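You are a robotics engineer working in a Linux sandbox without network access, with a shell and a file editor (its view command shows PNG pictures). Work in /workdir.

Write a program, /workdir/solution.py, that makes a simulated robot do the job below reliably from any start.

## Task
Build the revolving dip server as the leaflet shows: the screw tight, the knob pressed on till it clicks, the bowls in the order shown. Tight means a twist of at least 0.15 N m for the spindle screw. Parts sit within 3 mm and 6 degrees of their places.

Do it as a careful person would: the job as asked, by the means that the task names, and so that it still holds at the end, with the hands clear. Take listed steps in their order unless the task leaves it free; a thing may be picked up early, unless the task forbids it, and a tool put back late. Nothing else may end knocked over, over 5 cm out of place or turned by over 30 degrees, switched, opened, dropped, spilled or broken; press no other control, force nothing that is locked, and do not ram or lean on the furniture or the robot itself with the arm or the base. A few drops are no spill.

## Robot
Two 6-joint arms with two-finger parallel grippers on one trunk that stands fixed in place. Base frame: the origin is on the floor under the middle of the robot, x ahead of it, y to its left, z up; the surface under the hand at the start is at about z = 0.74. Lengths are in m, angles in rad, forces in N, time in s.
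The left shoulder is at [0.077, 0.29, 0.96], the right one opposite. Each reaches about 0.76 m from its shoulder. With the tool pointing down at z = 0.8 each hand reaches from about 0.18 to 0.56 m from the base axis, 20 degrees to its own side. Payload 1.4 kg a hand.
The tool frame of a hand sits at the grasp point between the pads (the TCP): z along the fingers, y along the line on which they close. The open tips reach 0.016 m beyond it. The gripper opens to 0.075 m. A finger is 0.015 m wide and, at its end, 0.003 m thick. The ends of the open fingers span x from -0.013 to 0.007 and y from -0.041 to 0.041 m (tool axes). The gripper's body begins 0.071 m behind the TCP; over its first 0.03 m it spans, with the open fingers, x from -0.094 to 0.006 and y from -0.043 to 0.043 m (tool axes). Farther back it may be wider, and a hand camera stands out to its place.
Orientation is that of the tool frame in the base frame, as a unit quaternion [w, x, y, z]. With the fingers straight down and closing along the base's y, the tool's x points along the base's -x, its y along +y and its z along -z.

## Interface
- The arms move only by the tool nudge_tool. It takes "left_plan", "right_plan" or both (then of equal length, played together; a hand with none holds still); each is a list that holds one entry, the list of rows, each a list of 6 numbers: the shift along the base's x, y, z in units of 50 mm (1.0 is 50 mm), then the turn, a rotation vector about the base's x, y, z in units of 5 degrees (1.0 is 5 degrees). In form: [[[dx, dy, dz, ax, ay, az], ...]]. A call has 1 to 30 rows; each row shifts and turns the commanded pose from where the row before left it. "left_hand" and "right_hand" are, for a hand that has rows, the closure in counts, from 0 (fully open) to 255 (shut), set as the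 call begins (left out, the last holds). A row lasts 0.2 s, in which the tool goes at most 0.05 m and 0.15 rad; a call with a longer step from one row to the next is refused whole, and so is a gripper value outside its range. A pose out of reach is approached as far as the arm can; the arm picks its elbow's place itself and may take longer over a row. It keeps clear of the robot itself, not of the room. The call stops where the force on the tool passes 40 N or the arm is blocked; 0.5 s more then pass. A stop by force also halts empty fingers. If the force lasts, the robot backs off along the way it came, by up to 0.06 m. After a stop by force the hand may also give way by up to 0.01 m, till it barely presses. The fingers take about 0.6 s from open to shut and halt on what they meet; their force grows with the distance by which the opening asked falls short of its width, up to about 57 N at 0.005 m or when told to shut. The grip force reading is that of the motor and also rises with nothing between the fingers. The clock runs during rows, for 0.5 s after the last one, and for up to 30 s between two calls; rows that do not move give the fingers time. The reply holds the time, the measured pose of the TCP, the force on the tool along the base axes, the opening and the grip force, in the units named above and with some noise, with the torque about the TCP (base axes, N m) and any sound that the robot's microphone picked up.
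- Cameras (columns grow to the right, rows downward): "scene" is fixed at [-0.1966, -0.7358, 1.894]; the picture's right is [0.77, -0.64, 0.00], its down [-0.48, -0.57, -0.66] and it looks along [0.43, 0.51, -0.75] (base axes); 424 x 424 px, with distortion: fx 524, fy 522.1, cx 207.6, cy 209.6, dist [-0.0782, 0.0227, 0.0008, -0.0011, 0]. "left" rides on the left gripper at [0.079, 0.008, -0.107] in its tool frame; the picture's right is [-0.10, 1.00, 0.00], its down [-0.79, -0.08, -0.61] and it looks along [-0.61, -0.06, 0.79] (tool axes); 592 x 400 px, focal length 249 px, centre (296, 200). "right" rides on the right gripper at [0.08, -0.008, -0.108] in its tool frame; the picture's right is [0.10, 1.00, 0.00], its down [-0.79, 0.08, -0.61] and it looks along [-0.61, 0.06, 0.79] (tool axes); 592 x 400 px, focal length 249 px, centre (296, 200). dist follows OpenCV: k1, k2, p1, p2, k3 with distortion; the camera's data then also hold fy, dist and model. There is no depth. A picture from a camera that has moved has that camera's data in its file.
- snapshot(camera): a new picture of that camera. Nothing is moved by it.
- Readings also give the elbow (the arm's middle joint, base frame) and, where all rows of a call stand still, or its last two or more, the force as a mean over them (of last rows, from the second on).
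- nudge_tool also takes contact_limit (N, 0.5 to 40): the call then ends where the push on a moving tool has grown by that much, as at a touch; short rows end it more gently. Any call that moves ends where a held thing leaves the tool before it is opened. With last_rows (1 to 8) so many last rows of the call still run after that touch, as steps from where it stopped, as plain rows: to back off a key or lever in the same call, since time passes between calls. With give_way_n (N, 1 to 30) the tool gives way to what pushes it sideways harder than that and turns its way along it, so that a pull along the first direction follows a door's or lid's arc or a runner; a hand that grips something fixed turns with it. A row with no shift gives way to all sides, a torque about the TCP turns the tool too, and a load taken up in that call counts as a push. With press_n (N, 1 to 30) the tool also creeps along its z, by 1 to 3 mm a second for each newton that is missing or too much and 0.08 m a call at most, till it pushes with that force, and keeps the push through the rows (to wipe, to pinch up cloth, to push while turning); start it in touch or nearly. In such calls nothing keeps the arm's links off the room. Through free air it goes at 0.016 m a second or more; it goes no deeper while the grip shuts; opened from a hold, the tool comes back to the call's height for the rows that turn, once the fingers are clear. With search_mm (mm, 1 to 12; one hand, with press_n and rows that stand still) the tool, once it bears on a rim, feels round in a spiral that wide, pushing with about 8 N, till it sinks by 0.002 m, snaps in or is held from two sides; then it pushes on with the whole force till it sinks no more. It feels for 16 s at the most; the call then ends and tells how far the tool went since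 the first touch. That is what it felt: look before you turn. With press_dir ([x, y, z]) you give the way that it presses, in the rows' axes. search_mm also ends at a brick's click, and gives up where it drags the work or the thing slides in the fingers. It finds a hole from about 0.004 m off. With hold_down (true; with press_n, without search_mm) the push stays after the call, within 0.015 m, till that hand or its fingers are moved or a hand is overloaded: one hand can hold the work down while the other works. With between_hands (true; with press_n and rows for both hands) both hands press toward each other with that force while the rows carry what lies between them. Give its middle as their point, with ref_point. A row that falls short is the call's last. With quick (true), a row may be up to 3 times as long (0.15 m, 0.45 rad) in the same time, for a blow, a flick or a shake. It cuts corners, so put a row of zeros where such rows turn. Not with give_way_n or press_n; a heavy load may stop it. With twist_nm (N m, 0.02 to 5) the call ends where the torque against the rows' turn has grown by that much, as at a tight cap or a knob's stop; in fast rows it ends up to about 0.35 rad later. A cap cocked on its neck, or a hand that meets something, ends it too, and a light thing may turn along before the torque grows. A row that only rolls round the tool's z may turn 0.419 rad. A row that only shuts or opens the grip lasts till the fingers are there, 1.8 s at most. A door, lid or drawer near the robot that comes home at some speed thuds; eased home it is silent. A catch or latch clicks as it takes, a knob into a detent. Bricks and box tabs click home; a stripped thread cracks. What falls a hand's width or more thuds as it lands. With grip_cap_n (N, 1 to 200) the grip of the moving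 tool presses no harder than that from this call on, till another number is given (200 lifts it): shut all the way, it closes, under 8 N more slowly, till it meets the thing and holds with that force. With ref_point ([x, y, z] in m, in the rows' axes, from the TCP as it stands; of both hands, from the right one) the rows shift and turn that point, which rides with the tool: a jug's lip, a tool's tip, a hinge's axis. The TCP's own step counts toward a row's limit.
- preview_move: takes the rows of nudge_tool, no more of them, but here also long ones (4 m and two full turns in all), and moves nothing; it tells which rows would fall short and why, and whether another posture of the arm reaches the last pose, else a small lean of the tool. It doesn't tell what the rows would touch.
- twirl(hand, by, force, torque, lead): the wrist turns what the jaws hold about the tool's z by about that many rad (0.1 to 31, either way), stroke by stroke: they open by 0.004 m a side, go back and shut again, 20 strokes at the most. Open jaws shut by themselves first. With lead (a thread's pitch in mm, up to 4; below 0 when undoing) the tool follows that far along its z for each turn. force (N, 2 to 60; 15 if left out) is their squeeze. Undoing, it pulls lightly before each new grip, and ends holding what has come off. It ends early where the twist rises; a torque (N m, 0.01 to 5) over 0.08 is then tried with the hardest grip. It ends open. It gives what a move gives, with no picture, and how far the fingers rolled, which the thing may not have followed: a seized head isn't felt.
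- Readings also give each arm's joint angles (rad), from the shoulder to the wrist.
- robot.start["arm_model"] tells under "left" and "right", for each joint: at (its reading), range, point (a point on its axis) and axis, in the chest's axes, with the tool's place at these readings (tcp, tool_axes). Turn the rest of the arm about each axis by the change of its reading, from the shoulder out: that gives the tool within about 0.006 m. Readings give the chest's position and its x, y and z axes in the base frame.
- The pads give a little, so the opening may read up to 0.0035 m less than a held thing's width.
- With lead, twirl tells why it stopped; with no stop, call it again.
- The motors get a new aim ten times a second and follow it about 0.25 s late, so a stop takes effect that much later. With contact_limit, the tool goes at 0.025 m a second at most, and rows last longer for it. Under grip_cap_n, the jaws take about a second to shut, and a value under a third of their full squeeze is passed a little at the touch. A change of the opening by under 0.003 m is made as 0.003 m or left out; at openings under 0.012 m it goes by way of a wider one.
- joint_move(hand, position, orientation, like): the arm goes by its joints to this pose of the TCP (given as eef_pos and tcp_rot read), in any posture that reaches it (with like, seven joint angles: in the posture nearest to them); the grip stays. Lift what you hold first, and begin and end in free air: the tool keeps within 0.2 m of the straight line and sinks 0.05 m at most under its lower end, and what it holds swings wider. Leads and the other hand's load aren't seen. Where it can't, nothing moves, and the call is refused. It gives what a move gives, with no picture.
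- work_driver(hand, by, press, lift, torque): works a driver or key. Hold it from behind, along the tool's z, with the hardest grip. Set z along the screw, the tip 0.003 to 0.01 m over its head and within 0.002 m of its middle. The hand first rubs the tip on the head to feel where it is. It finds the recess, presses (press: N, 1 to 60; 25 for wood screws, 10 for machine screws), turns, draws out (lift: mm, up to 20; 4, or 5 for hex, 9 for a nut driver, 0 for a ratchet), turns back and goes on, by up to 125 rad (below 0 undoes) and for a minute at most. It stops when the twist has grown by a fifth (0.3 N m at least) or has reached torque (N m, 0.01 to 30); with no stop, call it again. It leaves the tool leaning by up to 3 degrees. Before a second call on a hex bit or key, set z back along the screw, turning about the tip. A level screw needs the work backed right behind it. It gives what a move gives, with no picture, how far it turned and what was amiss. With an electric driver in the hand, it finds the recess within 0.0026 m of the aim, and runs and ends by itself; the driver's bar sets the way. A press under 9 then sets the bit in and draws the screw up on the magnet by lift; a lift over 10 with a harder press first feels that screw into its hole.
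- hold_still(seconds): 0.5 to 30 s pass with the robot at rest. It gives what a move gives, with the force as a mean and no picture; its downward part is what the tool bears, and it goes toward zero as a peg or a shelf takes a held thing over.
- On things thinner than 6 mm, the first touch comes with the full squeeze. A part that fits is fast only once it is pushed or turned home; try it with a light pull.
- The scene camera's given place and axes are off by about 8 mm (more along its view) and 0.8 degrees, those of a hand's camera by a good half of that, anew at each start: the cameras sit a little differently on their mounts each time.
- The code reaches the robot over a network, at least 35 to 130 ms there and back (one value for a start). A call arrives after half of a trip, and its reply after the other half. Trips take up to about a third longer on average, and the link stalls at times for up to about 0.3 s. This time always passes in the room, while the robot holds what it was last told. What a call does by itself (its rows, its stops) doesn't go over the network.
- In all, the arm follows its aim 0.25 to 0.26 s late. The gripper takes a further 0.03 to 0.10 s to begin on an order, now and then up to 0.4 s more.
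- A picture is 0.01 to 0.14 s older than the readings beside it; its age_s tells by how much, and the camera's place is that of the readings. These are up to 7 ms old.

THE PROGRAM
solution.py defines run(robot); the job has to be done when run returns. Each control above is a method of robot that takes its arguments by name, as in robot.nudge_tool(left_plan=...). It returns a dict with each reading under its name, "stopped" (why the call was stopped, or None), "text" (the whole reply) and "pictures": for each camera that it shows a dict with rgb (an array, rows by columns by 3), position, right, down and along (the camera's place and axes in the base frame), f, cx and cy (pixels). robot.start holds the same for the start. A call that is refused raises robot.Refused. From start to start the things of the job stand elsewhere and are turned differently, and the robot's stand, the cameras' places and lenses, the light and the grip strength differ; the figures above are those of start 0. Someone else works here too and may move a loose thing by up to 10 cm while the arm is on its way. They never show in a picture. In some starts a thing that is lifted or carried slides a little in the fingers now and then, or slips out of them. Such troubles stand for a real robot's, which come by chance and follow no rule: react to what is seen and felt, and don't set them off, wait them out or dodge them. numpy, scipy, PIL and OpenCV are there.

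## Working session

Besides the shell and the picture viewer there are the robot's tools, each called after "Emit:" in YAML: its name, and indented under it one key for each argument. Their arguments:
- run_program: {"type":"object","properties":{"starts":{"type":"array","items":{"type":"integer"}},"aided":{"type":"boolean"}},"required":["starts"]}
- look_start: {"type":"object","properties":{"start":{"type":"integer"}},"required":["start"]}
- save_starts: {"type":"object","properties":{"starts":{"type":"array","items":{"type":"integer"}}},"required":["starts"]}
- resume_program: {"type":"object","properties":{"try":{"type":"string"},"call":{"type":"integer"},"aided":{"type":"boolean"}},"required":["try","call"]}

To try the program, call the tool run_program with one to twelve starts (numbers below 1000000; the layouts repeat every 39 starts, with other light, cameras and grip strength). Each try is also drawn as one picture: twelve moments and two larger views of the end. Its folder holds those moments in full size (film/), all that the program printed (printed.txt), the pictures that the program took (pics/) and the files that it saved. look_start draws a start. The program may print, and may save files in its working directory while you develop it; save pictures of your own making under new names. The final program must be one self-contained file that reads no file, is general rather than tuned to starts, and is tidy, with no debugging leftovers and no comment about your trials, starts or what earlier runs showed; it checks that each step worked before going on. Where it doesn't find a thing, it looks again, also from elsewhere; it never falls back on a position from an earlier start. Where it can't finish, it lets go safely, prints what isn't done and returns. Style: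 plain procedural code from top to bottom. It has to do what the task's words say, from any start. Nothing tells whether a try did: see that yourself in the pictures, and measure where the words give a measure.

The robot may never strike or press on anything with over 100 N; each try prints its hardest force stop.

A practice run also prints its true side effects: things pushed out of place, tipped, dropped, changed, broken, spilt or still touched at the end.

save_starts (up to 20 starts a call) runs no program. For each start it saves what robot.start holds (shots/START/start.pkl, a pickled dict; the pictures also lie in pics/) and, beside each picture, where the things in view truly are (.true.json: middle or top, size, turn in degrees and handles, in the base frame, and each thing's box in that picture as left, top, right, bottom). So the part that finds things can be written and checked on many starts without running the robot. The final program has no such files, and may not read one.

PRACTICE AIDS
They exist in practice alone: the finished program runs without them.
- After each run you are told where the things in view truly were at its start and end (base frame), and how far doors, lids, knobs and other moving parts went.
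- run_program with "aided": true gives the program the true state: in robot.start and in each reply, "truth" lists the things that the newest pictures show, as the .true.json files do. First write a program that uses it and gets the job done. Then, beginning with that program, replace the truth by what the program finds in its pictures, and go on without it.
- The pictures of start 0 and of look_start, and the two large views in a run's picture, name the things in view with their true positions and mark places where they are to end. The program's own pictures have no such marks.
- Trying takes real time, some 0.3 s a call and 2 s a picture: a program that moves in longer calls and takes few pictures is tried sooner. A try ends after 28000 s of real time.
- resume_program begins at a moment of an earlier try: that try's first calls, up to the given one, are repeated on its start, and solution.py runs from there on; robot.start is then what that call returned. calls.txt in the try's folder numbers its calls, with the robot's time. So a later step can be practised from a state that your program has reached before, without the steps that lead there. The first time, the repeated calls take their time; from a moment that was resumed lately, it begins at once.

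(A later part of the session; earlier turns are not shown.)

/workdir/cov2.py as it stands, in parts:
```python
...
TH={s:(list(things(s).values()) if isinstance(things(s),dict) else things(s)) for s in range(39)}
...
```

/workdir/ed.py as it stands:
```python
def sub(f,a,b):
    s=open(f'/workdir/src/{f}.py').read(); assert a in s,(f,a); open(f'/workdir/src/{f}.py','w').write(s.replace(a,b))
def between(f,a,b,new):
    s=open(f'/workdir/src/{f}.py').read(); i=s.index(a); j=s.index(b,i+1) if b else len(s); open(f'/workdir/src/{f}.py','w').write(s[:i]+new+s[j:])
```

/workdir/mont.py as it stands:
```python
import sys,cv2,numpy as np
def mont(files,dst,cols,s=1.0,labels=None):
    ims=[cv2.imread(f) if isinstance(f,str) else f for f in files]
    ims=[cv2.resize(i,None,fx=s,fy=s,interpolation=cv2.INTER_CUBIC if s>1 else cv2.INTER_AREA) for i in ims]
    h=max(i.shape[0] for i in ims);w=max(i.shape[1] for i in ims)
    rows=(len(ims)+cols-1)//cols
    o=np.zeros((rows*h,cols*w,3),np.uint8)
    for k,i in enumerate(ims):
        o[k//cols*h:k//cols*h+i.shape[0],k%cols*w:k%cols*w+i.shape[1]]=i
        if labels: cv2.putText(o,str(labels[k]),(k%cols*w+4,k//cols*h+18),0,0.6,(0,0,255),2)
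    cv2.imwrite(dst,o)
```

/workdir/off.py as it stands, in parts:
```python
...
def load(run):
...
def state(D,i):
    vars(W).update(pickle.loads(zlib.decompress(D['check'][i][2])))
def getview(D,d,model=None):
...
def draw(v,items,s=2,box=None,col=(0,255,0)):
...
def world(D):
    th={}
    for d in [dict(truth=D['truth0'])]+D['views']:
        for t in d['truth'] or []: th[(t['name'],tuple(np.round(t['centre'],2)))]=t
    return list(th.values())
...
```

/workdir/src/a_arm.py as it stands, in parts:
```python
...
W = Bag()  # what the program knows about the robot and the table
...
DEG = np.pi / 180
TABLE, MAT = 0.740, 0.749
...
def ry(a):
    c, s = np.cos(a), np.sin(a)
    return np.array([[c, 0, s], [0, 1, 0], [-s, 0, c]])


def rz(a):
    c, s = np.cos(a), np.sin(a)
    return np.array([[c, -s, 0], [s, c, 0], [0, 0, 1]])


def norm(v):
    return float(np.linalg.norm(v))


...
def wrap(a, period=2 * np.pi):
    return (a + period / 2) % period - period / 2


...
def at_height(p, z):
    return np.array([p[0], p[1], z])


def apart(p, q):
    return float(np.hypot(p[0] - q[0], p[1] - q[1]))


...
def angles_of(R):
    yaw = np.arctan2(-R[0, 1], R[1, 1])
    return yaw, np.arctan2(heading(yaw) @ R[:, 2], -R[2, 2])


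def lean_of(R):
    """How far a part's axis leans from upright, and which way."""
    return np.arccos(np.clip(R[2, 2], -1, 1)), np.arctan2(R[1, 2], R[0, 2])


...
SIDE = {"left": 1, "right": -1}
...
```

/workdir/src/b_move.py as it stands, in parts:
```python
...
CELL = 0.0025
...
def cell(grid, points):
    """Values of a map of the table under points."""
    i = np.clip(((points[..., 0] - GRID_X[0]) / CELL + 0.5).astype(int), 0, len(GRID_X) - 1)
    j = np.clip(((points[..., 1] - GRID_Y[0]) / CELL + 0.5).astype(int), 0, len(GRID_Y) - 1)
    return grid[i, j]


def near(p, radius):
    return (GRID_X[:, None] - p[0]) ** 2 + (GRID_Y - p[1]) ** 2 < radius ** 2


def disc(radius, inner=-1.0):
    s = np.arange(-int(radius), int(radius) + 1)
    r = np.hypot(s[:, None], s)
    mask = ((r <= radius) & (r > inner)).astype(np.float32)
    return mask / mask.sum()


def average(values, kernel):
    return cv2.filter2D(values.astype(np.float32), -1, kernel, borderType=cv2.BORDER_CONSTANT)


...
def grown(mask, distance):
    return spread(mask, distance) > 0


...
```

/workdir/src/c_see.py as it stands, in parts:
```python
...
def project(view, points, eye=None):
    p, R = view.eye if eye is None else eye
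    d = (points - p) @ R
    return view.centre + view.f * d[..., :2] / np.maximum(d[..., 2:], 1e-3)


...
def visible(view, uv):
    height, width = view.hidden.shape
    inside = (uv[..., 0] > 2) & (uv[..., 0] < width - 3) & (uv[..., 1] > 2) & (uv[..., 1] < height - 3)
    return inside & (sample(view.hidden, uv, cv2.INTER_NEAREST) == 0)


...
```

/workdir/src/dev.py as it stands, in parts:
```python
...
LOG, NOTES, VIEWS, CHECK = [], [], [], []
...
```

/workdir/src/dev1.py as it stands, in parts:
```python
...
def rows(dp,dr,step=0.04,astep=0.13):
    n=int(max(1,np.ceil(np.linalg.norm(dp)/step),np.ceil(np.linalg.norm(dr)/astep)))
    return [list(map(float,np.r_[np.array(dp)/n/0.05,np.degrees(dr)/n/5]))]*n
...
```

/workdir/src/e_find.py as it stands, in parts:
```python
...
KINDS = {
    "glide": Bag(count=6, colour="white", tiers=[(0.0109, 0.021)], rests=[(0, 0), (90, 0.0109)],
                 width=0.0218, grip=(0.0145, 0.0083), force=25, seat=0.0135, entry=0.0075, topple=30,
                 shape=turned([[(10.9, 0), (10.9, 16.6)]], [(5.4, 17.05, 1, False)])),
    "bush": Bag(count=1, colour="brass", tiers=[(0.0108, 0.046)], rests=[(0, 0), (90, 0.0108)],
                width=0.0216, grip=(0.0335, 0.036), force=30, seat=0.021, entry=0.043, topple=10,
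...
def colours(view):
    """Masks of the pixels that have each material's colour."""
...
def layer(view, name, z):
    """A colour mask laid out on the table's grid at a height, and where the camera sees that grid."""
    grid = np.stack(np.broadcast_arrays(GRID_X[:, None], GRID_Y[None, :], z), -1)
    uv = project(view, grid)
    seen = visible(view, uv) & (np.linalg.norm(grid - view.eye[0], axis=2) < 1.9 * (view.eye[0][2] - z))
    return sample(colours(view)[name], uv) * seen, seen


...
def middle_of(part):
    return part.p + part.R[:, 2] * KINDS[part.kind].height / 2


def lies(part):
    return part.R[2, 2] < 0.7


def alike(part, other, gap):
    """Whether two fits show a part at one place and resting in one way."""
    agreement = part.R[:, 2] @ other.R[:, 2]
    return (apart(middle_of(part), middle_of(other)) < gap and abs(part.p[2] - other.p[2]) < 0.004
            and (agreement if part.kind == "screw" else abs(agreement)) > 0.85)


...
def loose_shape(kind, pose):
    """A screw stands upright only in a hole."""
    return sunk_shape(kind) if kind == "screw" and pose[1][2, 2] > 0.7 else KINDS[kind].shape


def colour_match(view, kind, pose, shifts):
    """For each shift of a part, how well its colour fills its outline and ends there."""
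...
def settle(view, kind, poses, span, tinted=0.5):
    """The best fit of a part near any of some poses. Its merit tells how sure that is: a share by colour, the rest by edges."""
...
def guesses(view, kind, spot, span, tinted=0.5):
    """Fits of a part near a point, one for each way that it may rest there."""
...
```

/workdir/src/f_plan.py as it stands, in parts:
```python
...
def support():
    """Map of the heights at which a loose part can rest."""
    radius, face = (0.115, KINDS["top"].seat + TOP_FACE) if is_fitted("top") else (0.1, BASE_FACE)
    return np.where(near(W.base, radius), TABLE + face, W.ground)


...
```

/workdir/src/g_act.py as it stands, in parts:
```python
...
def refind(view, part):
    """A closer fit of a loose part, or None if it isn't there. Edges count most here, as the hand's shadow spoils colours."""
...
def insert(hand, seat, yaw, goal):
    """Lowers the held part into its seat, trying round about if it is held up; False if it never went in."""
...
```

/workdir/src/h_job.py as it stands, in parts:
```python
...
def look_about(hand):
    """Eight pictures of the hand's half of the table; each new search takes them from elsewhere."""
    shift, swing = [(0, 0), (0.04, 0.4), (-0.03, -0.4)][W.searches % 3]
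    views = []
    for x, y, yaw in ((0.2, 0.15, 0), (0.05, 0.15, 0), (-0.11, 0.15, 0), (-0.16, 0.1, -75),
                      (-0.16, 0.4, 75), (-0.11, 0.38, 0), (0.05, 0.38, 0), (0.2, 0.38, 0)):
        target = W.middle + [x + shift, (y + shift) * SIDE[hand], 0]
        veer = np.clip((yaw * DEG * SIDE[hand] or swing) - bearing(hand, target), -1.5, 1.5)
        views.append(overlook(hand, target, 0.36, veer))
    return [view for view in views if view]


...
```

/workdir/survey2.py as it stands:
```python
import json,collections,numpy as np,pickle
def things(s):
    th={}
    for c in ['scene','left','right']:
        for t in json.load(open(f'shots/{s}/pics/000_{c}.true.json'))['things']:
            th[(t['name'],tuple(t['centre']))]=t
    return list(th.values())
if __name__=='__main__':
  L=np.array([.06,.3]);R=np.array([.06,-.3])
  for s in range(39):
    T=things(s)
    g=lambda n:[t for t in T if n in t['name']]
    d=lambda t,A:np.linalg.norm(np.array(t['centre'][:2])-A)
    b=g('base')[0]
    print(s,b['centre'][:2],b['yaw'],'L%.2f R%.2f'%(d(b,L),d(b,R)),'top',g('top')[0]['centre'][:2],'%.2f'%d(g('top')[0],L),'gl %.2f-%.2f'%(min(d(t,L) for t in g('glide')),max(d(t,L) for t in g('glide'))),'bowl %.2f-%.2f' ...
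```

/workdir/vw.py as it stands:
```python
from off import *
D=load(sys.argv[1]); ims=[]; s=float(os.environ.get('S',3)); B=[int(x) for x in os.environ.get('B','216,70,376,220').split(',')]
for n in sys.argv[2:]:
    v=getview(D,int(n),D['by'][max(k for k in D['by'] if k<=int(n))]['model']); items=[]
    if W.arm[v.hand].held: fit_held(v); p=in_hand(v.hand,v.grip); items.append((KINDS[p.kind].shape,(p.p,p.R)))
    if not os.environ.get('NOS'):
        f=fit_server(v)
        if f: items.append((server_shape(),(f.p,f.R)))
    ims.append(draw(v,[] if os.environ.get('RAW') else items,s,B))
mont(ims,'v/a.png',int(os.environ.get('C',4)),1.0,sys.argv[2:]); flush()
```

View /workdir/v/a.png

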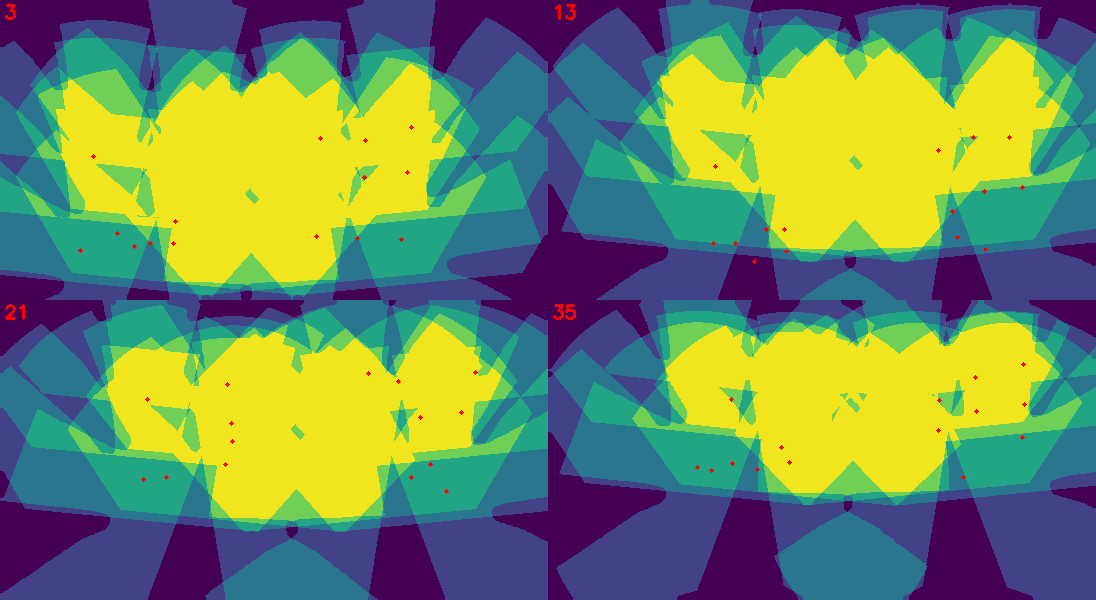

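```bash
cd /workdir && python3 - <<'E'
import sys; sys.path.insert(0,'/workdir')
from ed import *
sub('h_job',"(-0.16, 0.1, -75),\n                      (-0.16, 0.4, 75)","(-0.16, 0.24, -80),\n                      (-0.16, 0.26, 80)")
E
python3 cov2.py
```

```text
0 views 16.0 min count [ 2  1  8 27  1] ring<2 0.031 ring<1 0.011
1 views 16.0 min count [ 1  5 10 18  5] ring<2 0.042 ring<1 0.005
2 views 15.0 min count [ 0  5 26  8] ring<2 0.027 ring<1 0.006
```

View /workdir/v/a.png

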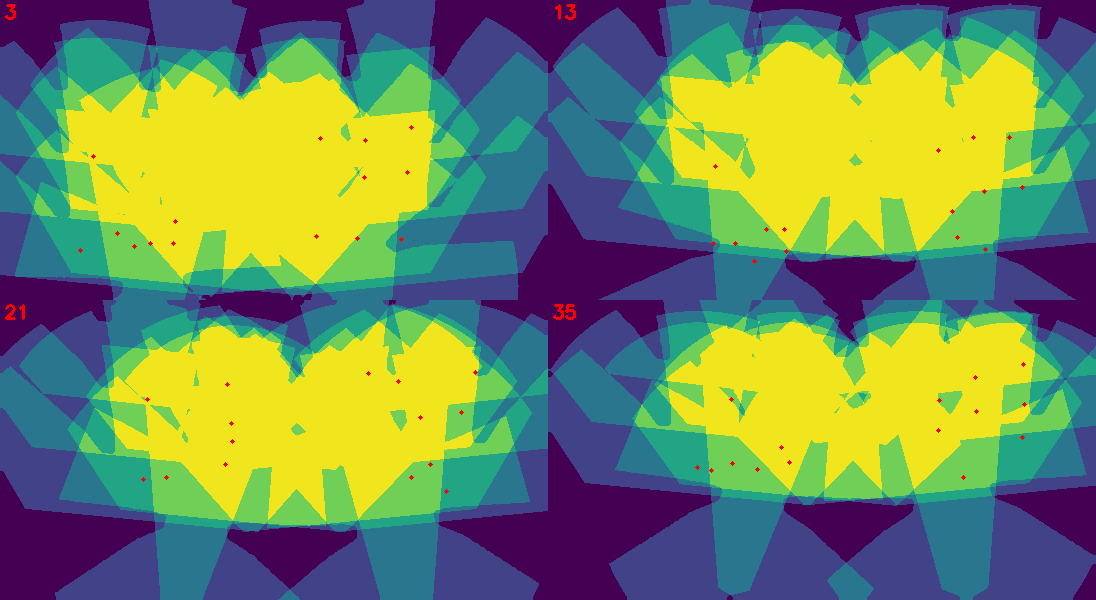

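```bash
cd /workdir && python3 - <<'E'
import sys; sys.path.insert(0,'/workdir')
from ed import *
sub('h_job',"(-0.16, 0.24, -80),\n                      (-0.16, 0.26, 80)","(-0.16, 0.05, -80), (-0.17, 0.26, -80),\n                      (-0.17, 0.28, 80)")
sub('h_job',"Eight pictures","Nine pictures")
E
python3 cov2.py; awk -F'[][]' '$2>=279 && $2<=345' runs/022_start17/notes.txt | grep -v "approach \[\|  server\|spare\|wood\|stock" | cut -c1-170
```

```text
0 views 18.0 min count [ 2  1  4 27  5] ring<2 0.026 ring<1 0.009
1 views 18.0 min count [ 1  1  7 26  4] ring<2 0.025 ring<1 0.004
2 views 17.0 min count [ 0  2 28  8  1] ring<2 0.022 ring<1 0.005
[279]    sits 1.00 29 0.75 [ 0.3 -0.2  1.1] [-0.001  0.003  0.   ]
[279] ===== 6 bush t=409
[279] move bush left 21.7 [ 0.264 -0.09   0.75 ] [-36.  -5. -45.  -5.   0.] [0.257 0.158 0.751]
[284]    refind 0.84 78 [ 0.7  0.6 -0.8] [ 90. 145.]
[284]    refind bush err [-9.7  0.1 -0.7] tilt 90 90 z [0.74, 0.761]
[288]    shut left [257.1 -83.6 758.7] F [-1.1, 0.7, 1.7] w 0.0214 gf 26.1000
[288]    grasp [-1.2  0.2 -1.5]
[292]    held 0.81 63 [0.2 0.4 3.3] [ 0.053  0.073 -0.014] [0.1 0.1 0.6]
[292]    lifted bush err [-10.4   0.    0.9] tilt 88 97 z [0.763, 0.785]
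[297] move bush left 13.6 [0.258 0.159 0.751] [-45. -25. -30.  65.   0.] None
[302]    refind 0.84 62 [-0.9  1.5 -1.2] [ 90. 136.]
[302]    refind bush err [-10.6   1.   -0.4] tilt 90 90 z [0.74, 0.761]
[307]    shut left [286.7 131.7 764.5] F [-0.9, -0.6, 3.3] w 0.0214 gf 25.7000
[307]    grasp [-2.2 -0.4  3.5]
[311]    held 0.89 57 [ 0.3 -0.9 -0.5] [-0.014 -0.045  0.017] [0.2 0.2 0.9]
[311]    lifted bush err [-10.1   0.1   0.5] tilt 89 88 z [0.762, 0.784]
[315]    held 0.92 60 [ 0.7  0.  -0.4] [ 0.015  0.007 -0.   ] [0.6 0.4 0.2]
[322]    held 0.95 59 [-0.4  0.5  0.3] [ 0.01   0.017 -0.   ] [0.6 0.4 0.2]
[329]    held 0.88 56 [-0.3  0.  -0.2] [ 0.002  0.003 -0.001] [0.6 0.4 0.2]
[332] NOT IN bush
[339] move bush left 3.7 [ 0.31  -0.154  0.749] [-60.  20. -30.  20.   0.] None
[344]    refind 1.00 90 [-0.1  0.5  0.1] [  1. 110.]
[344]    refind bush err [-9.2 -1.2  0.1] tilt 180 1 z [0.749, 0.795]
```

```bash
cd /workdir && cat >> cov2.py <<'E'
for s,k,nv,c,_,_ in w:
    if c<2:
        W.searches=int(k); W.middle=at_height([t for t in TH[s] if 'base' in t['name']][0]['centre'],TABLE)
        vs=[v for h in SIDE for v in off.look_about(h)]
        n=sum(grown(visible(v,project(v,grid))&(np.linalg.norm(grid-v.eye[0],axis=2)<1.9*(v.eye[0][2]-.755)),-.012).astype(int) for v in vs)
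        print(s,k,W.middle,[(t['name'],t['centre']) for t in TH[s] if any(k in t['name'].split()[-1] for k in KINDS) and cell(n,np.array(t['centre']))<2])
E
python3 cov2.py | tail -5; awk -F'[][]' '$2>=312 && $2<=333' runs/022_start17/notes.txt | grep "server" | cut -c1-170; S=1.2 B=0,0,592,300 C=2 python3 vw.py 022_start17 315 322 | tail -0
```

```text
24.0 0.0 [ 0.545 -0.047  0.74 ] [('ball glide', [0.294, 0.33, 0.751])]
24.0 2.0 [ 0.545 -0.047  0.74 ] [('ball glide', [0.294, 0.33, 0.751])]
26.0 0.0 [0.573 0.133 0.74 ] [('oak dip bowl', [0.367, -0.325, 0.764])]
26.0 1.0 [0.573 0.133 0.74 ] [('oak dip bowl', [0.367, -0.325, 0.764])]
26.0 2.0 [0.573 0.133 0.74 ] [('oak dip bowl', [0.367, -0.325, 0.764])]
[315]    server 0.43 55 [0.1 1.1 1.9] [0.001 0.007 0.005] [0.3 0.3 0.2]
[315]    server 0.43 55 [0.1 1.1 1.9] [0.001 0.007 0.005] [0.3 0.3 0.2]
[318]    server 0.95 214 [0.3 1.2 0.4] [0.001 0.008 0.001] [0.1 0.1 0.2]
[322]    server 0.46 54 [-0.4  0.1  2.5] [0.005 0.014 0.003] [0.4 0.4 0.2]
[322]    server 0.45 53 [-0.3  0.2  2.5] [0.004 0.014 0.001] [0.4 0.4 0.2]
[325]    server 0.94 214 [-0.1 -0.2  0.4] [ 0.003  0.009 -0.001] [0.1 0.1 0.2]
[329]    server 0.40 46 [-0.2  0.5  2.4] [0.006 0.016 0.001] [0.4 0.4 0.2]
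[329]    server 0.43 49 [0.1 0.9 2.4] [ 0.001  0.018 -0.011] [0.4 0.3 0.2]
[332]    server 0.94 213 [ 0.  -0.2  0.4] [0.002 0.008 0.001] [0.1 0.1 0.2]Exception ignored on flushing sys.stdout:
BrokenPipeError: [Errno 32] Broken pipe
```

View /workdir/v/a.png

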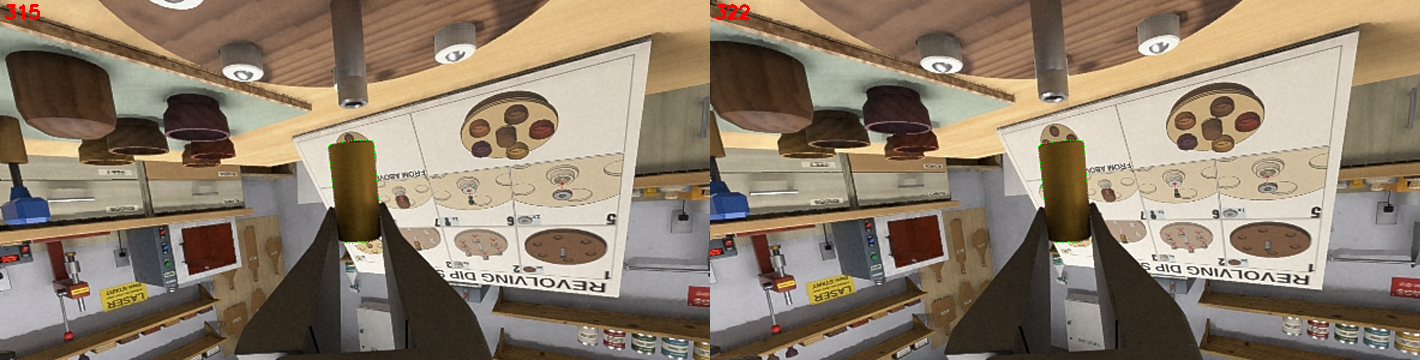

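```bash
cd /workdir && L(){ awk -F'[][]' -v a=$2 -v b=$3 '$2>=a && $2<=b' runs/$1/notes.txt | grep -v "approach \[\|  server\|  held\|spare\|wood\|stock" | cut -c1-165; }; L 022_start30 305 370; echo; L 022_start21 296 340; echo; L 022_start21 440 482
```

```text
[308] move bush left 12.4 [0.276 0.196 0.751] [ 15. -35. -30.  55.   0.] None
[313]    refind 0.90 68 [-1.4  0.6  0.9] [90. 15.]
[313]    refind bush err [-9.1  5.1  1.7] tilt 90 90 z [0.737, 0.764]
[317]    shut left [315.2 208.5 761. ] F [-1.4, -0.1, 0.8] w 0.0215 gf 26.5000
[317]    grasp [-0.8 -0.3 -1.6]
[321]    lifted bush err [-9.4  4.1  0.6] tilt 90 91 z [0.759, 0.786]
[330]    hover bush err [-7.   5.9  1.2] tilt 179 2 z [0.81, 0.856] believed [ 0.6  0.8 48.2] true [ 1.3  0.3 47. ]
[332]    lowered left [386.   76.5 842.1] F [-1.7, 0.4, 4.9] w 0.0216 gf 26.9000
[334]    lowered bush err [-6.  5.  1.] tilt 171 4 z [0.8, 0.85] believed [ 5.8 -3.6 40.4] true [ 5.1 -2.9 39.4]
[339]    hover bush err [-5.3  4.3  1.9] tilt 167 1 z [0.807, 0.858] believed [-0.5 -0.4 48.1] true [-1.1  1.1 46.2]
[341]    lowered left [386.2  75.7 839.7] F [-2.2, 0.4, 6.1] w 0.0215 gf 26.3000
[343]    lowered bush err [-5.9  4.6  1. ] tilt 168 1 z [0.797, 0.848] believed [ 5.2 -3.1 37.5] true [ 4.3 -2.1 36.5]
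[348]    hover bush err [-5.8  4.7  1.4] tilt 168 1 z [0.807, 0.859] believed [-0.4 -0.9 48.6] true [-0.8  0.1 47.3]
[351]    hover bush err [-5.8  5.2  0.9] tilt 167 1 z [0.808, 0.859] believed [ 1.1 -0.7 49.5] true [ 0.4 -0.  48.5]
[353]    lowered left [386.4  76.2 839.5] F [-4.0, 3.3, 6.3] w 0.0215 gf 26.3000
[355]    lowered bush err [-5.8  4.6  1.3] tilt 168 3 z [0.796, 0.848] believed [ 6.2 -3.4 37.8] true [ 4.9 -2.2 36.5]
[360]    hover bush err [-5.6  5.2  1.4] tilt 167 1 z [0.807, 0.858] believed [ 6.9 -5.3 48.7] true [ 6.4 -4.9 47.2]
[363]    hover bush err [-6.3  4.5  1. ] tilt 167 1 z [0.808, 0.859] believed [-0.8  1.2 49.2] true [-0.6  2.2 48.2]
[365]    lowered left [378.4  82.  839.7] F [-0.9, -0.5, 3.5] w 0.0215 gf 26.4000
[367]    lowered bush err [-6.4  4.7  1.2] tilt 169 2 z [0.797, 0.847] believed [ 5.3 -2.9 37.8] true [ 4.8 -2.3 36.6]

[296]    lifted glide err [18.4  7.8  0.7] tilt 2 2 z [0.769, 0.791]
[305]    hover glide err [21.   5.9  0.7] tilt 1 0 z [0.767, 0.789] believed [-0.1  0.2 15.6] true [ 0.3 -1.8 14.9]
[307]    lowered left [493.8 -28.9 783.9] F [-3.4, 2.6, 7.5] w 0.0204 gf 25.4000
[309]    lowered glide err [20.9  5.4  0.5] tilt 1 0 z [0.76, 0.782] believed [-0.5  1.   7. ] true [ 0.  -2.   6.5]
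[314]    hover glide err [20.5  6.2  1.3] tilt 1 0 z [0.765, 0.787] believed [-0.4 -0.9 13.4] true [-0.5 -4.1 12. ]
[316]    lowered left [500.4 -33.9 783.9] F [-2.1, 0.9, 3.5] w 0.0204 gf 25.4000
[318]    lowered glide err [20.1  6.8  0.1] tilt 1 2 z [0.761, 0.782] believed [ 6.7 -4.3  8.7] true [ 6.9 -8.2  8.6]
[324]    hover glide err [20.6  5.1  1. ] tilt 1 0 z [0.765, 0.786] believed [ 0.7 -2.1 12.4] true [ 0.5 -4.  11.4]
[326]    lowered left [499.8 -34.5 784. ] F [-1.2, 1.2, 1.7] w 0.0204 gf 25.7000
[328]    lowered glide err [20.4  5.6  0.1] tilt 2 2 z [0.761, 0.782] believed [ 7.  -5.9  9. ] true [ 6.8 -8.1  8.9]
[334]    hover glide err [22.   4.7  0.6] tilt 0 0 z [0.766, 0.787] believed [-1.4  1.  12.4] true [-1.8 -0.5 11.8]
[336]    lowered left [492.4 -28.  777.3] F [-0.7, 0.5, 3.4] w 0.0204 gf 26.5000
[338]    lowered glide err [21.5  4.  -0.7] tilt 0 0 z [0.754, 0.775] believed [-0.9  0.5 -0.4] true [-1.  -1.   0.3]

[442]    hover washer err [16.5  1.   2.7] tilt 3 2 z [0.809, 0.819] believed [-1.8 -1.4  8.3] true [1.9 2.1 5.6]
[445]    hover washer err [17.1  1.7  2.2] tilt 1 2 z [0.807, 0.817] believed [0.  0.2 5.8] true [2.9 3.1 3.6]
[446]    lowered right [439.8   4.5 830. ] F [2.5, 1.3, 6.1] w 0.0290 gf 21.1000
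[448]    lowered washer err [17.   1.9  2. ] tilt 1 2 z [0.807, 0.817] believed [0.  0.6 5.6] true [2.9 3.1 3.6]
[455]    hover washer err [18.4  3.  -0.5] tilt 1 2 z [0.811, 0.82] believed [ 0.5 -0.1  6.9] true [1.8 1.1 7.4]
[456]    lowered right [438.9   3.5 830. ] F [-1.3, -1.3, 3.7] w 0.0290 gf 21.0000
[458]    lowered washer err [19.   3.3  0.2] tilt 1 2 z [0.807, 0.817] believed [1.  1.2 3.7] true [1.8 2.1 3.4]
[464]    hover washer err [19.7  5.  -1.5] tilt 0 3 z [0.812, 0.822] believed [-0.2  2.   7. ] true [-0.2  1.2  8.5]
[467]    hover washer err [20.2  5.4 -1.8] tilt 0 2 z [0.814, 0.823] believed [1.  2.2 8.7] true [ 0.8  1.1 10.5]
[468]    lowered right [437.4   2.  828.5] F [2.1, 2.2, 3.0] w 0.0290 gf 20.8000
[470]    lowered washer err [20.5  5.7 -2.3] tilt 0 2 z [0.805, 0.815] believed [ 0.4  1.8 -0.6] true [-0.2  0.1  1.7]
[475]    sits 0.79 50 1.00 [-0.9 -0.1  1.2] [0.038 0.002 0.003]
[475]    released washer err [20.   5.2 -1.6] tilt 0 2 z [0.805, 0.814]
[475] ===== 9 screw t=654
[475] move screw right 36.1 [ 0.448 -0.361  0.752] [-53.  45.  -0.  45.   0.] [ 0.493 -0.284  0.752]
[480]    refind 0.62 16 [8.1 5.5 0.6] [ 79. 127.]
[480]    refind screw NONE
[480] SEARCH screw
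```

```bash
cd /workdir && cat > L.sh <<'E'
#!/bin/bash
awk -F'[][]' -v a=$2 -v b=$3 '$2>=a && $2<=b' /workdir/runs/$1/notes.txt | grep -v "${X:-approach \[\|  server\|  held\|spare\|wood\|stock}" | cut -c1-${C:-165}
E
chmod +x L.sh; grep "screw" runs/022_start17/notes.txt | grep -v stock| cut -c1-150 | head -40; grep stock runs/022_start17/notes.txt | grep -o "^\[[0-9]*\]\|('screw[^)]*)[^)]*)"; ./L.sh 022_start3 786 793;  ./L.sh 022_start21 945 952
```

```text
[98]   spare screw 0.46 [ 0.303 -0.307  0.752] True
[98]   spare screw 0.44 [ 0.674 -0.163  0.743] True
[98]   spare screw 0.46 [0.353 0.68  0.743] True
[98]   spare screw 0.44 [ 0.306 -0.307  0.752] True
[447] ===== 9 screw t=656
[447] NO WAY screw []
[447] SEARCH screw
[499]   spare screw 0.44 [0.608 0.654 0.743] True
[499]   spare screw 0.44 [ 0.283 -0.275  0.752] True
[499]   spare screw 0.43 [ 0.295 -0.272  0.752] True
[499] move screw left 43.9 [0.509 0.654 0.743] [ 2. 35. 30. 35.  0.] [0.306 0.302 0.752]
[506]    refind screw NONE
[506] SEARCH screw
[558]   spare screw 0.53 [ 0.287 -0.305  0.752] True
[558]   spare screw 0.51 [0.563 0.655 0.743] True
[558]   spare screw 0.51 [0.209 0.596 0.743] True
[558] move screw right 37.3 [ 0.321 -0.553  0.743] [ 2.  0. 75.  0.  0.] [0.271 0.048 0.743]
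[563]    refind screw NONE
[563] SEARCH screw
[615]   spare screw 0.34 [0.466 0.069 0.79 ] True
[615]   spare screw 0.34 [0.47  0.058 0.79 ] True
[615]   spare screw 0.32 [0.464 0.073 0.79 ] True
[615]   spare screw 0.28 [0.472 0.054 0.79 ] True
[615] move screw right 3.0 [ 0.295 -0.282  0.749] [45. 20. 45. 20.  0.] None
[621]    refind screw err [-9.9 -3.4  0.1] tilt 0 0 z [0.749, 0.775]
[627]    lifted screw err [-9.5 -3.3  0. ] tilt 1 1 z [0.766, 0.792]
[636]    hover screw err [-12.   -2.8   1.3] tilt 1 2 z [0.818, 0.845] believed [-0.8  0.3 16.7] true [ 1.2  2.8 15.3]
[640]    lowered screw err [-12.4  -2.5   0.8] tilt 0 2 z [0.803, 0.829] believed [-1.4 -1.5  1.4] true [ 0.1 -0.3  0.6]
[644]    released screw err [-11.9  -2.    0.2] tilt 0 2 z [0.803, 0.829]
[98]
[499]
('screw', ([0.509, 0.654, 0.743]), 'lies')
[558]
('screw', ([ 0.321, -0.553,  0.743]), 'lies')
[615]
('screw', ([ 0.295, -0.282,  0.749]), '')
[787]    sits 0.87 125 1.00 [-0.3 -0.3 -0.6] [ 0.004 -0.001  0.003]
[787]    released bowl err [-6.5 -0.5  0.1] tilt 0 0 z [0.781, 0.811]
[787] ===== 16 bowl t=1233
[787] move bowl right 6.8 [ 0.397 -0.193  0.748] [-60.  30.  60.  30.   0.] None
[792]    refind 0.05 11 [-11.3   9.4   0.6] [  0. -32.]
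[792]    refind bowl NONE
[792] SEARCH bowl
[946]    sits 0.78 99 0.99 [ 0.7  0.5 -1.1] [-0.021  0.007  0.002]
[946]    released bowl err [22.3  7.  -1.4] tilt 0 1 z [0.781, 0.811]
[946] ===== 16 bowl t=1444
[946] move bowl right 8.3 [ 0.668 -0.275  0.747] [-0. 40. 60. 40.  0.] None
[951]    refind 0.46 71 [-0.8  4.1  1.4] [   1. -162.]
[951]    refind bowl NONE
[951] SEARCH bowl
```

```bash
cd /workdir && cat > t.py <<'E'
from off import *
ims=[];labs=[]
for r,n in (('022_start3',792),('022_start21',951),('022_start21',480)):
    D=load(r); v=getview(D,n,D['by'][n]['model']); 
    ims.append(draw(v,[],1,(100,0,500,250))); labs.append(r[4:]+' %d'%n)
    print(r,[(t['name'],t['centre']) for t in v.truth if 'walnut' in t['name'] or 'screw' in t['name']])
D=load('022_start17'); g=np.array([.295,-.282,.765])
for d in D['views']:
    if 'look_about' in d['tag'] and d['n']<100:
        v=getview(D,d); uv=project(v,g[None])[0]
        if visible(v,uv[None])[0] and len(ims)<9:
            im=cv2.copyMakeBorder(v.rgb[...,::-1],40,40,40,40,cv2.BORDER_CONSTANT); u=uv.round().astype(int)+40
            ims.append(cv2.resize(im[u[1]-25:u[1]+25,u[0]-40:u[0]+40],None,fx=5,fy=5,interpolation=cv2.INTER_CUBIC)); labs.append(str(d['n']))
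mont(ims,'v/a.png',3,1.0,labs)
E
python3 t.py
```

```text
022_start3 [('walnut dip bowl', [0.359, -0.157, 0.764])]
022_start21 [('walnut dip bowl', [0.646, -0.276, 0.764]), ('spindle screw', [0.421, 0.002, 0.809])]
022_start21 [('walnut dip bowl', [0.646, -0.276, 0.764]), ('spindle screw', [0.438, -0.356, 0.754])]
```

View /workdir/v/a.png

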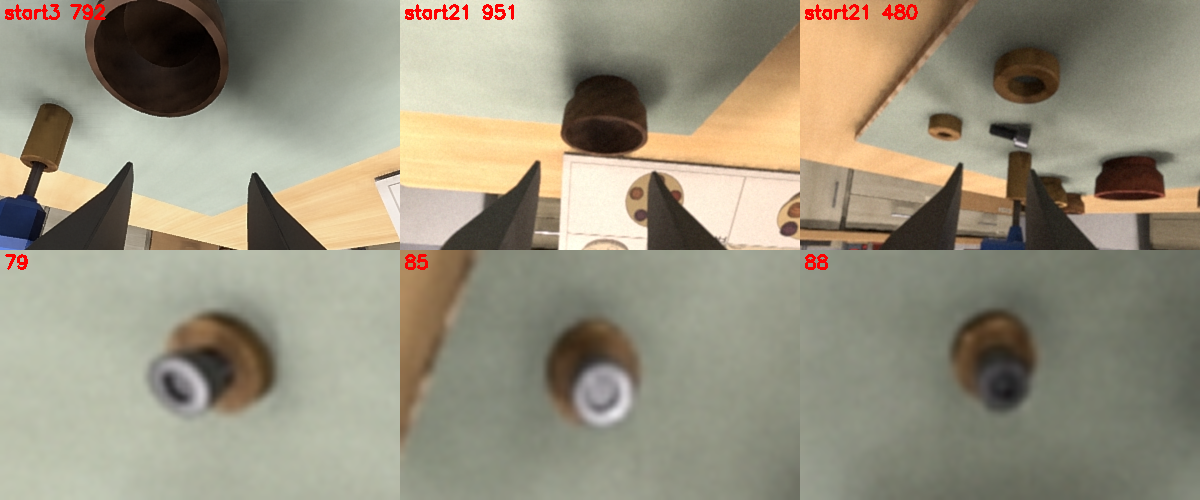

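```bash
cd /workdir && cat > t.py <<'E'
from off import *
ims=[];labs=[]
for r in ('022_start17','017_start17','017_start22','019_start22'):
  try: D=load(r)
  except Exception as e: print(r,e); continue
  if D['check']: state(D,0)
  else: vars(W).update(pickle.loads(zlib.decompress(pickle.load(open('v/stock.pkl','rb'))[r]))); D['models']={h:W.arm[h].model for h in SIDE}
  g=np.array([t for t in world(D) if 'screw' in t['name']][0]['centre'])
  for d in D['views']:
    if ('look_about' in d['tag'] or d['tag']=='survey') and d['n']<100:
        v=getview(D,d); uv=project(v,g[None])[0]
        if visible(v,uv[None])[0] and norm(g-v.eye[0])<1.9*(v.eye[0][2]-g[2]):
            f=settle(v,'screw',[(at_height(g,MAT),np.eye(3))],.016)
            c=colour_match(v,'screw',(f.p,f.R),np.zeros((1,3)))[0]
            spec=KINDS['screw']; level=np.maximum(support(),MAT)+.005; mask,radius=layer(v,'steel',level)[0],spec.radius/CELL
            blobs = average(mask, disc(radius)) - 0.7 * average(mask, disc(2.2 * radius + 2, 1.6 * radius + 1))
            print(r,d['n'],'score %.2f n %d col %.2f blob %.2f'%(f.score,f.count,c,(blobs*near(g,.03)).max()),f.p.round(3))
            u=project(v,middle_of(f)[None])[0].round().astype(int); box=(u[0]-20,u[1]-20,u[0]+20,u[1]+20)
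            if u[1]<20 or len(ims)>=24: continue
            ims.append(draw(v,[(loose_shape('screw',(f.p,f.R)),(f.p,f.R))],4,box)); labs.append(r[1:3]+r[9:]+' %d'%d['n'])
            m=(colours(v)['steel']*255).astype(np.uint8)[box[1]:box[3],box[0]:box[2]]; ims.append(cv2.resize(np.dstack([m]*3),None,fx=4,fy=4,interpolation=0)); labs.append('')
mont(ims,'v/a.png',8,1.0,labs)
E
python3 t.py
```

```text
022_start17 79 score 0.69 n 9 col 1.00 blob 1.00 [ 0.294 -0.282  0.749]
022_start17 85 score 0.50 n 6 col 0.44 blob 0.99 [ 0.295 -0.28   0.749]
022_start17 88 score 0.75 n 9 col 1.00 blob 1.00 [ 0.294 -0.284  0.749]Traceback (most recent call last):
  File "/workdir/t.py", line 6, in <module>
    if D['check']: state(D,0)
       ~^^^^^^^^^
KeyError: 'check'
```

View /workdir/v/a.png

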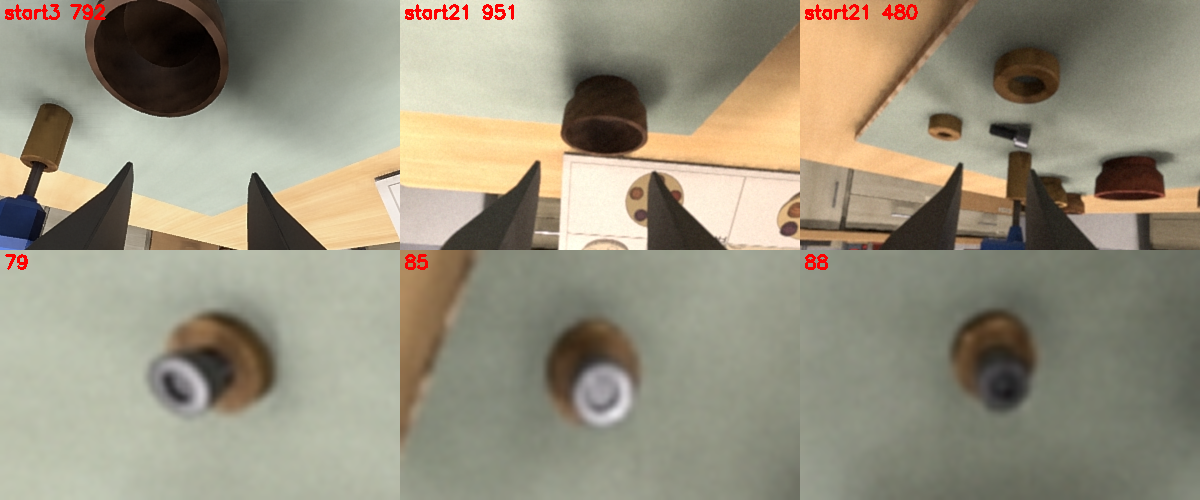

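```bash
cd /workdir && cat > t.py <<'E'
from off import *
ims=[];labs=[]
for r,n,kind,p in (('022_start21',951,'bowl',[0.668,-0.275,0.747]),('022_start21',480,'screw',None)):
    D=load(r); v=getview(D,n,D['by'][n]['model'])
    part=min([q for q in W.loose if q.kind==kind],key=lambda q:0 if p is None else apart(q.p,p))
    G=guesses(v,kind,middle_of(part),.011,.2); f=max(G,key=lambda f:f.merit+.1*alike(f,part,.02))
    print([(round(g.merit,2),g.count) for g in G],middle_of(part),np.degrees(lean_of(part.R)),middle_of(f),np.degrees(lean_of(f.R)))
    u=project(v,middle_of(f)[None])[0].round().astype(int); h=55 if kind=='bowl' else 35; box=(u[0]-h,u[1]-h,u[0]+h,u[1]+h)
    for it in ([],[(KINDS[kind].shape,(f.p,f.R))]):
        im=draw(v,it,330/(2*h),box); ims.append((255*(im/255.)**.6).astype(np.uint8)); labs.append('')
mont(ims,'v/a.png',4,1.0,labs)
E
python3 t.py; grep -n "refind [01]" runs/022*/notes.txt | awk '{print $3,$4}' | sort -n | head -12 | tr '\n' ';'
```

```text
[(np.float32(0.46), 71)] [ 0.6681 -0.2751  0.7621] [ 0.5842 -8.5126] [ 0.6673 -0.2711  0.7636] [   0.8563 -162.2211]
[(np.float32(0.39), 13), (np.float32(0.5), 18), (np.float32(0.51), 19), (np.float32(0.62), 16), (np.float32(0.5), 20), (np.float32(0.35), 15), (np.float32(0.46), 16)] [ 0.4585 -0.3533  0.7542] [78.9911 36.6257] [ 0.4667 -0.3479  0.7548] [ 78.8869 127.1881]
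0.00 0;0.05 11;0.34 9;0.34 9;0.35 11;0.35 9;0.36 10;0.37 10;0.37 11;0.37 13;0.37 9;0.38 11;
```

View /workdir/v/a.png

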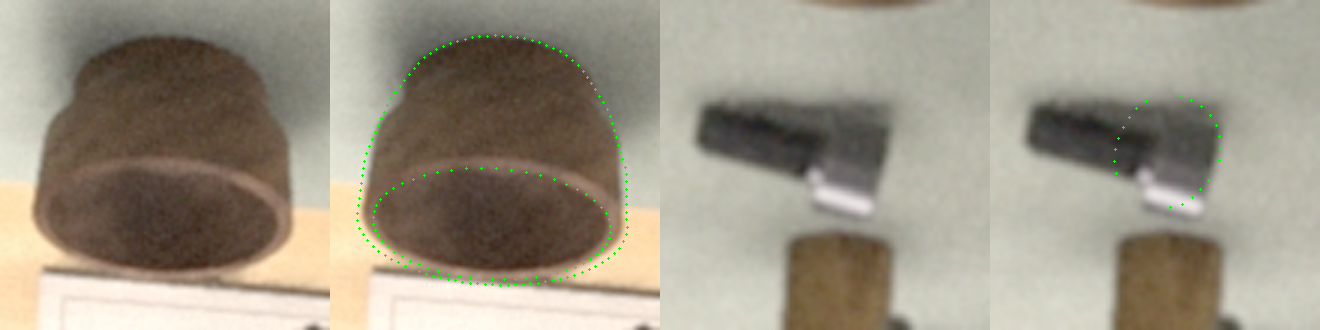

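```bash
cd /workdir && cat > rf.py <<'E'
# replay of close-up refinds: python3 rf.py 'RUN*' [kinds]
from off import *
import re,off
rng=np.random.default_rng(0); rows=[]
def vec(s): return np.array([float(x) for x in s.split()])
for r in sorted(os.path.basename(r) for r in glob.glob('runs/'+sys.argv[1]) if os.path.exists(r+'/log.pkl')):
    D=load(r); N=open(D['run']+'/notes.txt').read().split('\n'); mv=None
    for i,l in enumerate(N):
        m=re.match(r'\[(\d+)\] move (\w+) \w+ \S+ \[([^\]]*)\]',l)
        if m: mv=(m[2],vec(m[3]))
        m=re.match(r'\[(\d+)\]    refind (\S+) (\d+) \[([^\]]*)\] \[([^\]]*)\]',l)
        if not m or 'refind '+(mv[0] if mv else '?') not in N[i+1] or (sys.argv[2:] and mv[0] not in sys.argv[2:]): continue
        n=int(m[1]); v=getview(D,n,D['by'][n]['model']); kind,p=mv; lean=vec(m[5])*DEG
        c=[q for q in W.loose if q.kind==kind and apart(q.p,p)<.003]
        part=c[0] if c else Bag(kind=kind,p=p,R=rz(lean[1])@ry(lean[0]) if lean[0]>.7 else np.eye(3))
        T=[t for t in v.truth if kind in t['name'].split()[-1]]; t=min(T,key=lambda t:apart(t['centre'],middle_of(part))) if T else None
        real=t is not None and apart(t['centre'],middle_of(part))<.03
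        f=refind(v,part); s=NOTES[-1].split(); NOTES.clear()
        rows.append((kind,real,lies(part),r[1:3]+'_'+r[9:],n,float(s[2]),int(s[3]),float(m[2]),f is not None,np.degrees(angles_of(v.grip[1])[1]),
                     f and (lies(f)!=lies(part) or lies(f) and abs(wrap(lean_of(f.R)[1]-lean_of(part.R)[1]))>.3), f and (middle_of(f)-middle_of(part))*1e3))
for kind in KINDS:
    for ly in (0,1):
        R=[x for x in rows if x[0]==kind and x[1] and x[2]==ly]
        if R: print(kind,'lying'*ly,len(R),'merit',np.percentile([x[5] for x in R],[0,20,50]).round(2),'was',np.percentile([x[7] for x in R],[0,20,50]).round(2),'count',min(x[6] for x in R),'z sd %.1f'%np.std([x[11][2] for x in R if x[8]]),
                    [(x[3],x[4],x[5],x[6],'tilt%.0f'%x[9],'odd'*bool(x[10])) for x in R if not x[8] or x[10] or x[5]<.62])
print('false',[(x[0],x[3],x[4],x[5],x[6],x[8]) for x in rows if not x[1]])
E
time python3 rf.py '02[12]*'
```

```text
glide  63 merit [0.35 0.78 0.87] was [0.27 0.73 0.86] count 24 z sd 0.4 [('21_13', 204, 0.48, 28, 'tilt-0', ''), ('21_13', 363, 0.36, 26, 'tilt-0', ''), ('21_13', 418, 0.55, 40, 'tilt-15', ''), ('21_13', 464, 0.35, 24, 'tilt-0', ''), ('21_27', 549, 0.41, 26, 'tilt20', '')]
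glide lying 8 merit [0.35 0.45 0.78] was [0.13 0.55 0.68] count 19 z sd 4.4 [('21_27', 265, 0.53, 28, 'tilt25', ''), ('21_27', 573, 0.39, 19, 'tilt45', ''), ('21_27', 592, 0.35, 29, 'tilt10', '')]
bush  7 merit [0.68 0.8  0.87] was [0.68 0.8  0.92] count 51 z sd 0.5 []
bush lying 3 merit [0.84 0.86 0.9 ] was [0.84 0.86 0.9 ] count 68 z sd 0.7 []
washer  7 merit [0.75 0.77 0.81] was [0.71 0.8  0.86] count 45 z sd 1.5 []
screw  2 merit [0.95 0.95 0.96] was [0.87 0.89 0.92] count 23 z sd 0.1 []
screw lying 17 merit [0.62 0.76 0.83] was [0.62 0.73 0.77] count 16 z sd 0.6 [('22_21', 480, 0.62, 16, 'tilt45', '')]
knob  1 merit [0.86 0.86 0.86] was [0.86 0.86 0.86] count 90 z sd 0.0 []
bowl  27 merit [0.46 0.76 0.85] was [0.45 0.76 0.86] count 71 z sd 1.0 [('22_21', 951, 0.46, 71, 'tilt40', '')]
false [('glide', '21_13', 280, 0.13, 10, False), ('knob', '21_34', 799, 0.74, 89, True), ('bush', '22_17', 302, 0.27, 23, False), ('screw', '22_17', 506, 0.32, 11, False), ('screw', '22_17', 563, 0.44, 23, False), ('knob', '22_17', 828, 0.82, 99, True), ('knob', '22_3', 620, 0.72, 82, True), ('bowl', '22_3', 792, 0.05, 11, False), ('knob', '22_30', 763, 0.82, 88, True)]
real	0m11.973s
user	0m11.644s
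sys	0m0.208s
```

```bash
cd /workdir && cat > t.py <<'E'
from off import *
ims=[];labs=[]
for r,ns in (('021_start13',(204,363,418,464)),('021_start27',(549,265,573,592))):
    D=load(r)
    for n in ns:
        v=getview(D,n,D['by'][n]['model'])
        T=[t for t in v.truth if 'glide' in t['name']]; t=min(T,key=lambda t:apart(t['centre'],v.grip[0]))
        G=guesses(v,'glide',np.array(t['centre']),.02,.2); f=max(G,key=lambda f:f.merit)
        print(n,t['centre'],t['tilt'],middle_of(f).round(3),[(round(float(g.merit),2),g.count) for g in G])
        u=project(v,middle_of(f)[None])[0].round().astype(int); h=45; box=(u[0]-h,u[1]-h,u[0]+h,u[1]+h)
        im=draw(v,[(KINDS['glide'].shape,(f.p,f.R))],3.3,box); ims.append(im); labs.append(str(n))
mont(ims,'v/a.png',4,1.0,labs)
E
python3 t.py
```

```text
204 [0.275, 0.173, 0.759] 0 [0.263 0.165 0.76 ] [(0.39, 26), (0.43, 21), (0.36, 26), (0.38, 26), (0.35, 18), (0.51, 28), (0.41, 20)]
363 [0.242, 0.25, 0.759] 0 [0.226 0.258 0.76 ] [(0.36, 26), (0.34, 19), (0.38, 27), (0.31, 21), (0.32, 18), (0.31, 18), (0.36, 21)]
418 [0.242, 0.25, 0.759] 0 [0.226 0.25  0.76 ] [(0.31, 21), (0.28, 15), (0.21, 12), (0.25, 19), (0.31, 16), (0.31, 18), (0.3, 17)]
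464 [0.222, 0.123, 0.759] 0 [0.207 0.127 0.759] [(0.35, 24), (0.31, 16), (0.33, 23), (0.32, 21), (0.32, 16), (0.33, 18), (0.23, 12)]
549 [0.391, 0.192, 0.751] 90 [0.388 0.185 0.751] [(0.64, 43), (0.61, 41), (0.66, 45), (0.37, 15), (0.85, 48), (0.79, 44), (0.34, 18)]
265 [0.609, 0.234, 0.751] 90 [0.606 0.233 0.751] [(0.43, 25), (0.5, 27), (0.76, 40), (0.4, 26), (0.41, 26), (0.73, 38), (0.42, 20)]
573 [0.43, 0.319, 0.76] 90 [0.431 0.316 0.76 ] [(0.43, 30), (0.75, 47), (0.43, 30), (0.44, 32), (0.63, 48), (0.52, 30), (0.72, 44)]
592 [0.34, 0.222, 0.723] 180 [0.317 0.228 0.751] [(0.28, 24), (0.22, 15), (0.21, 14), (0.21, 18), (0.22, 19), (0.31, 20), (0.28, 19)]
```

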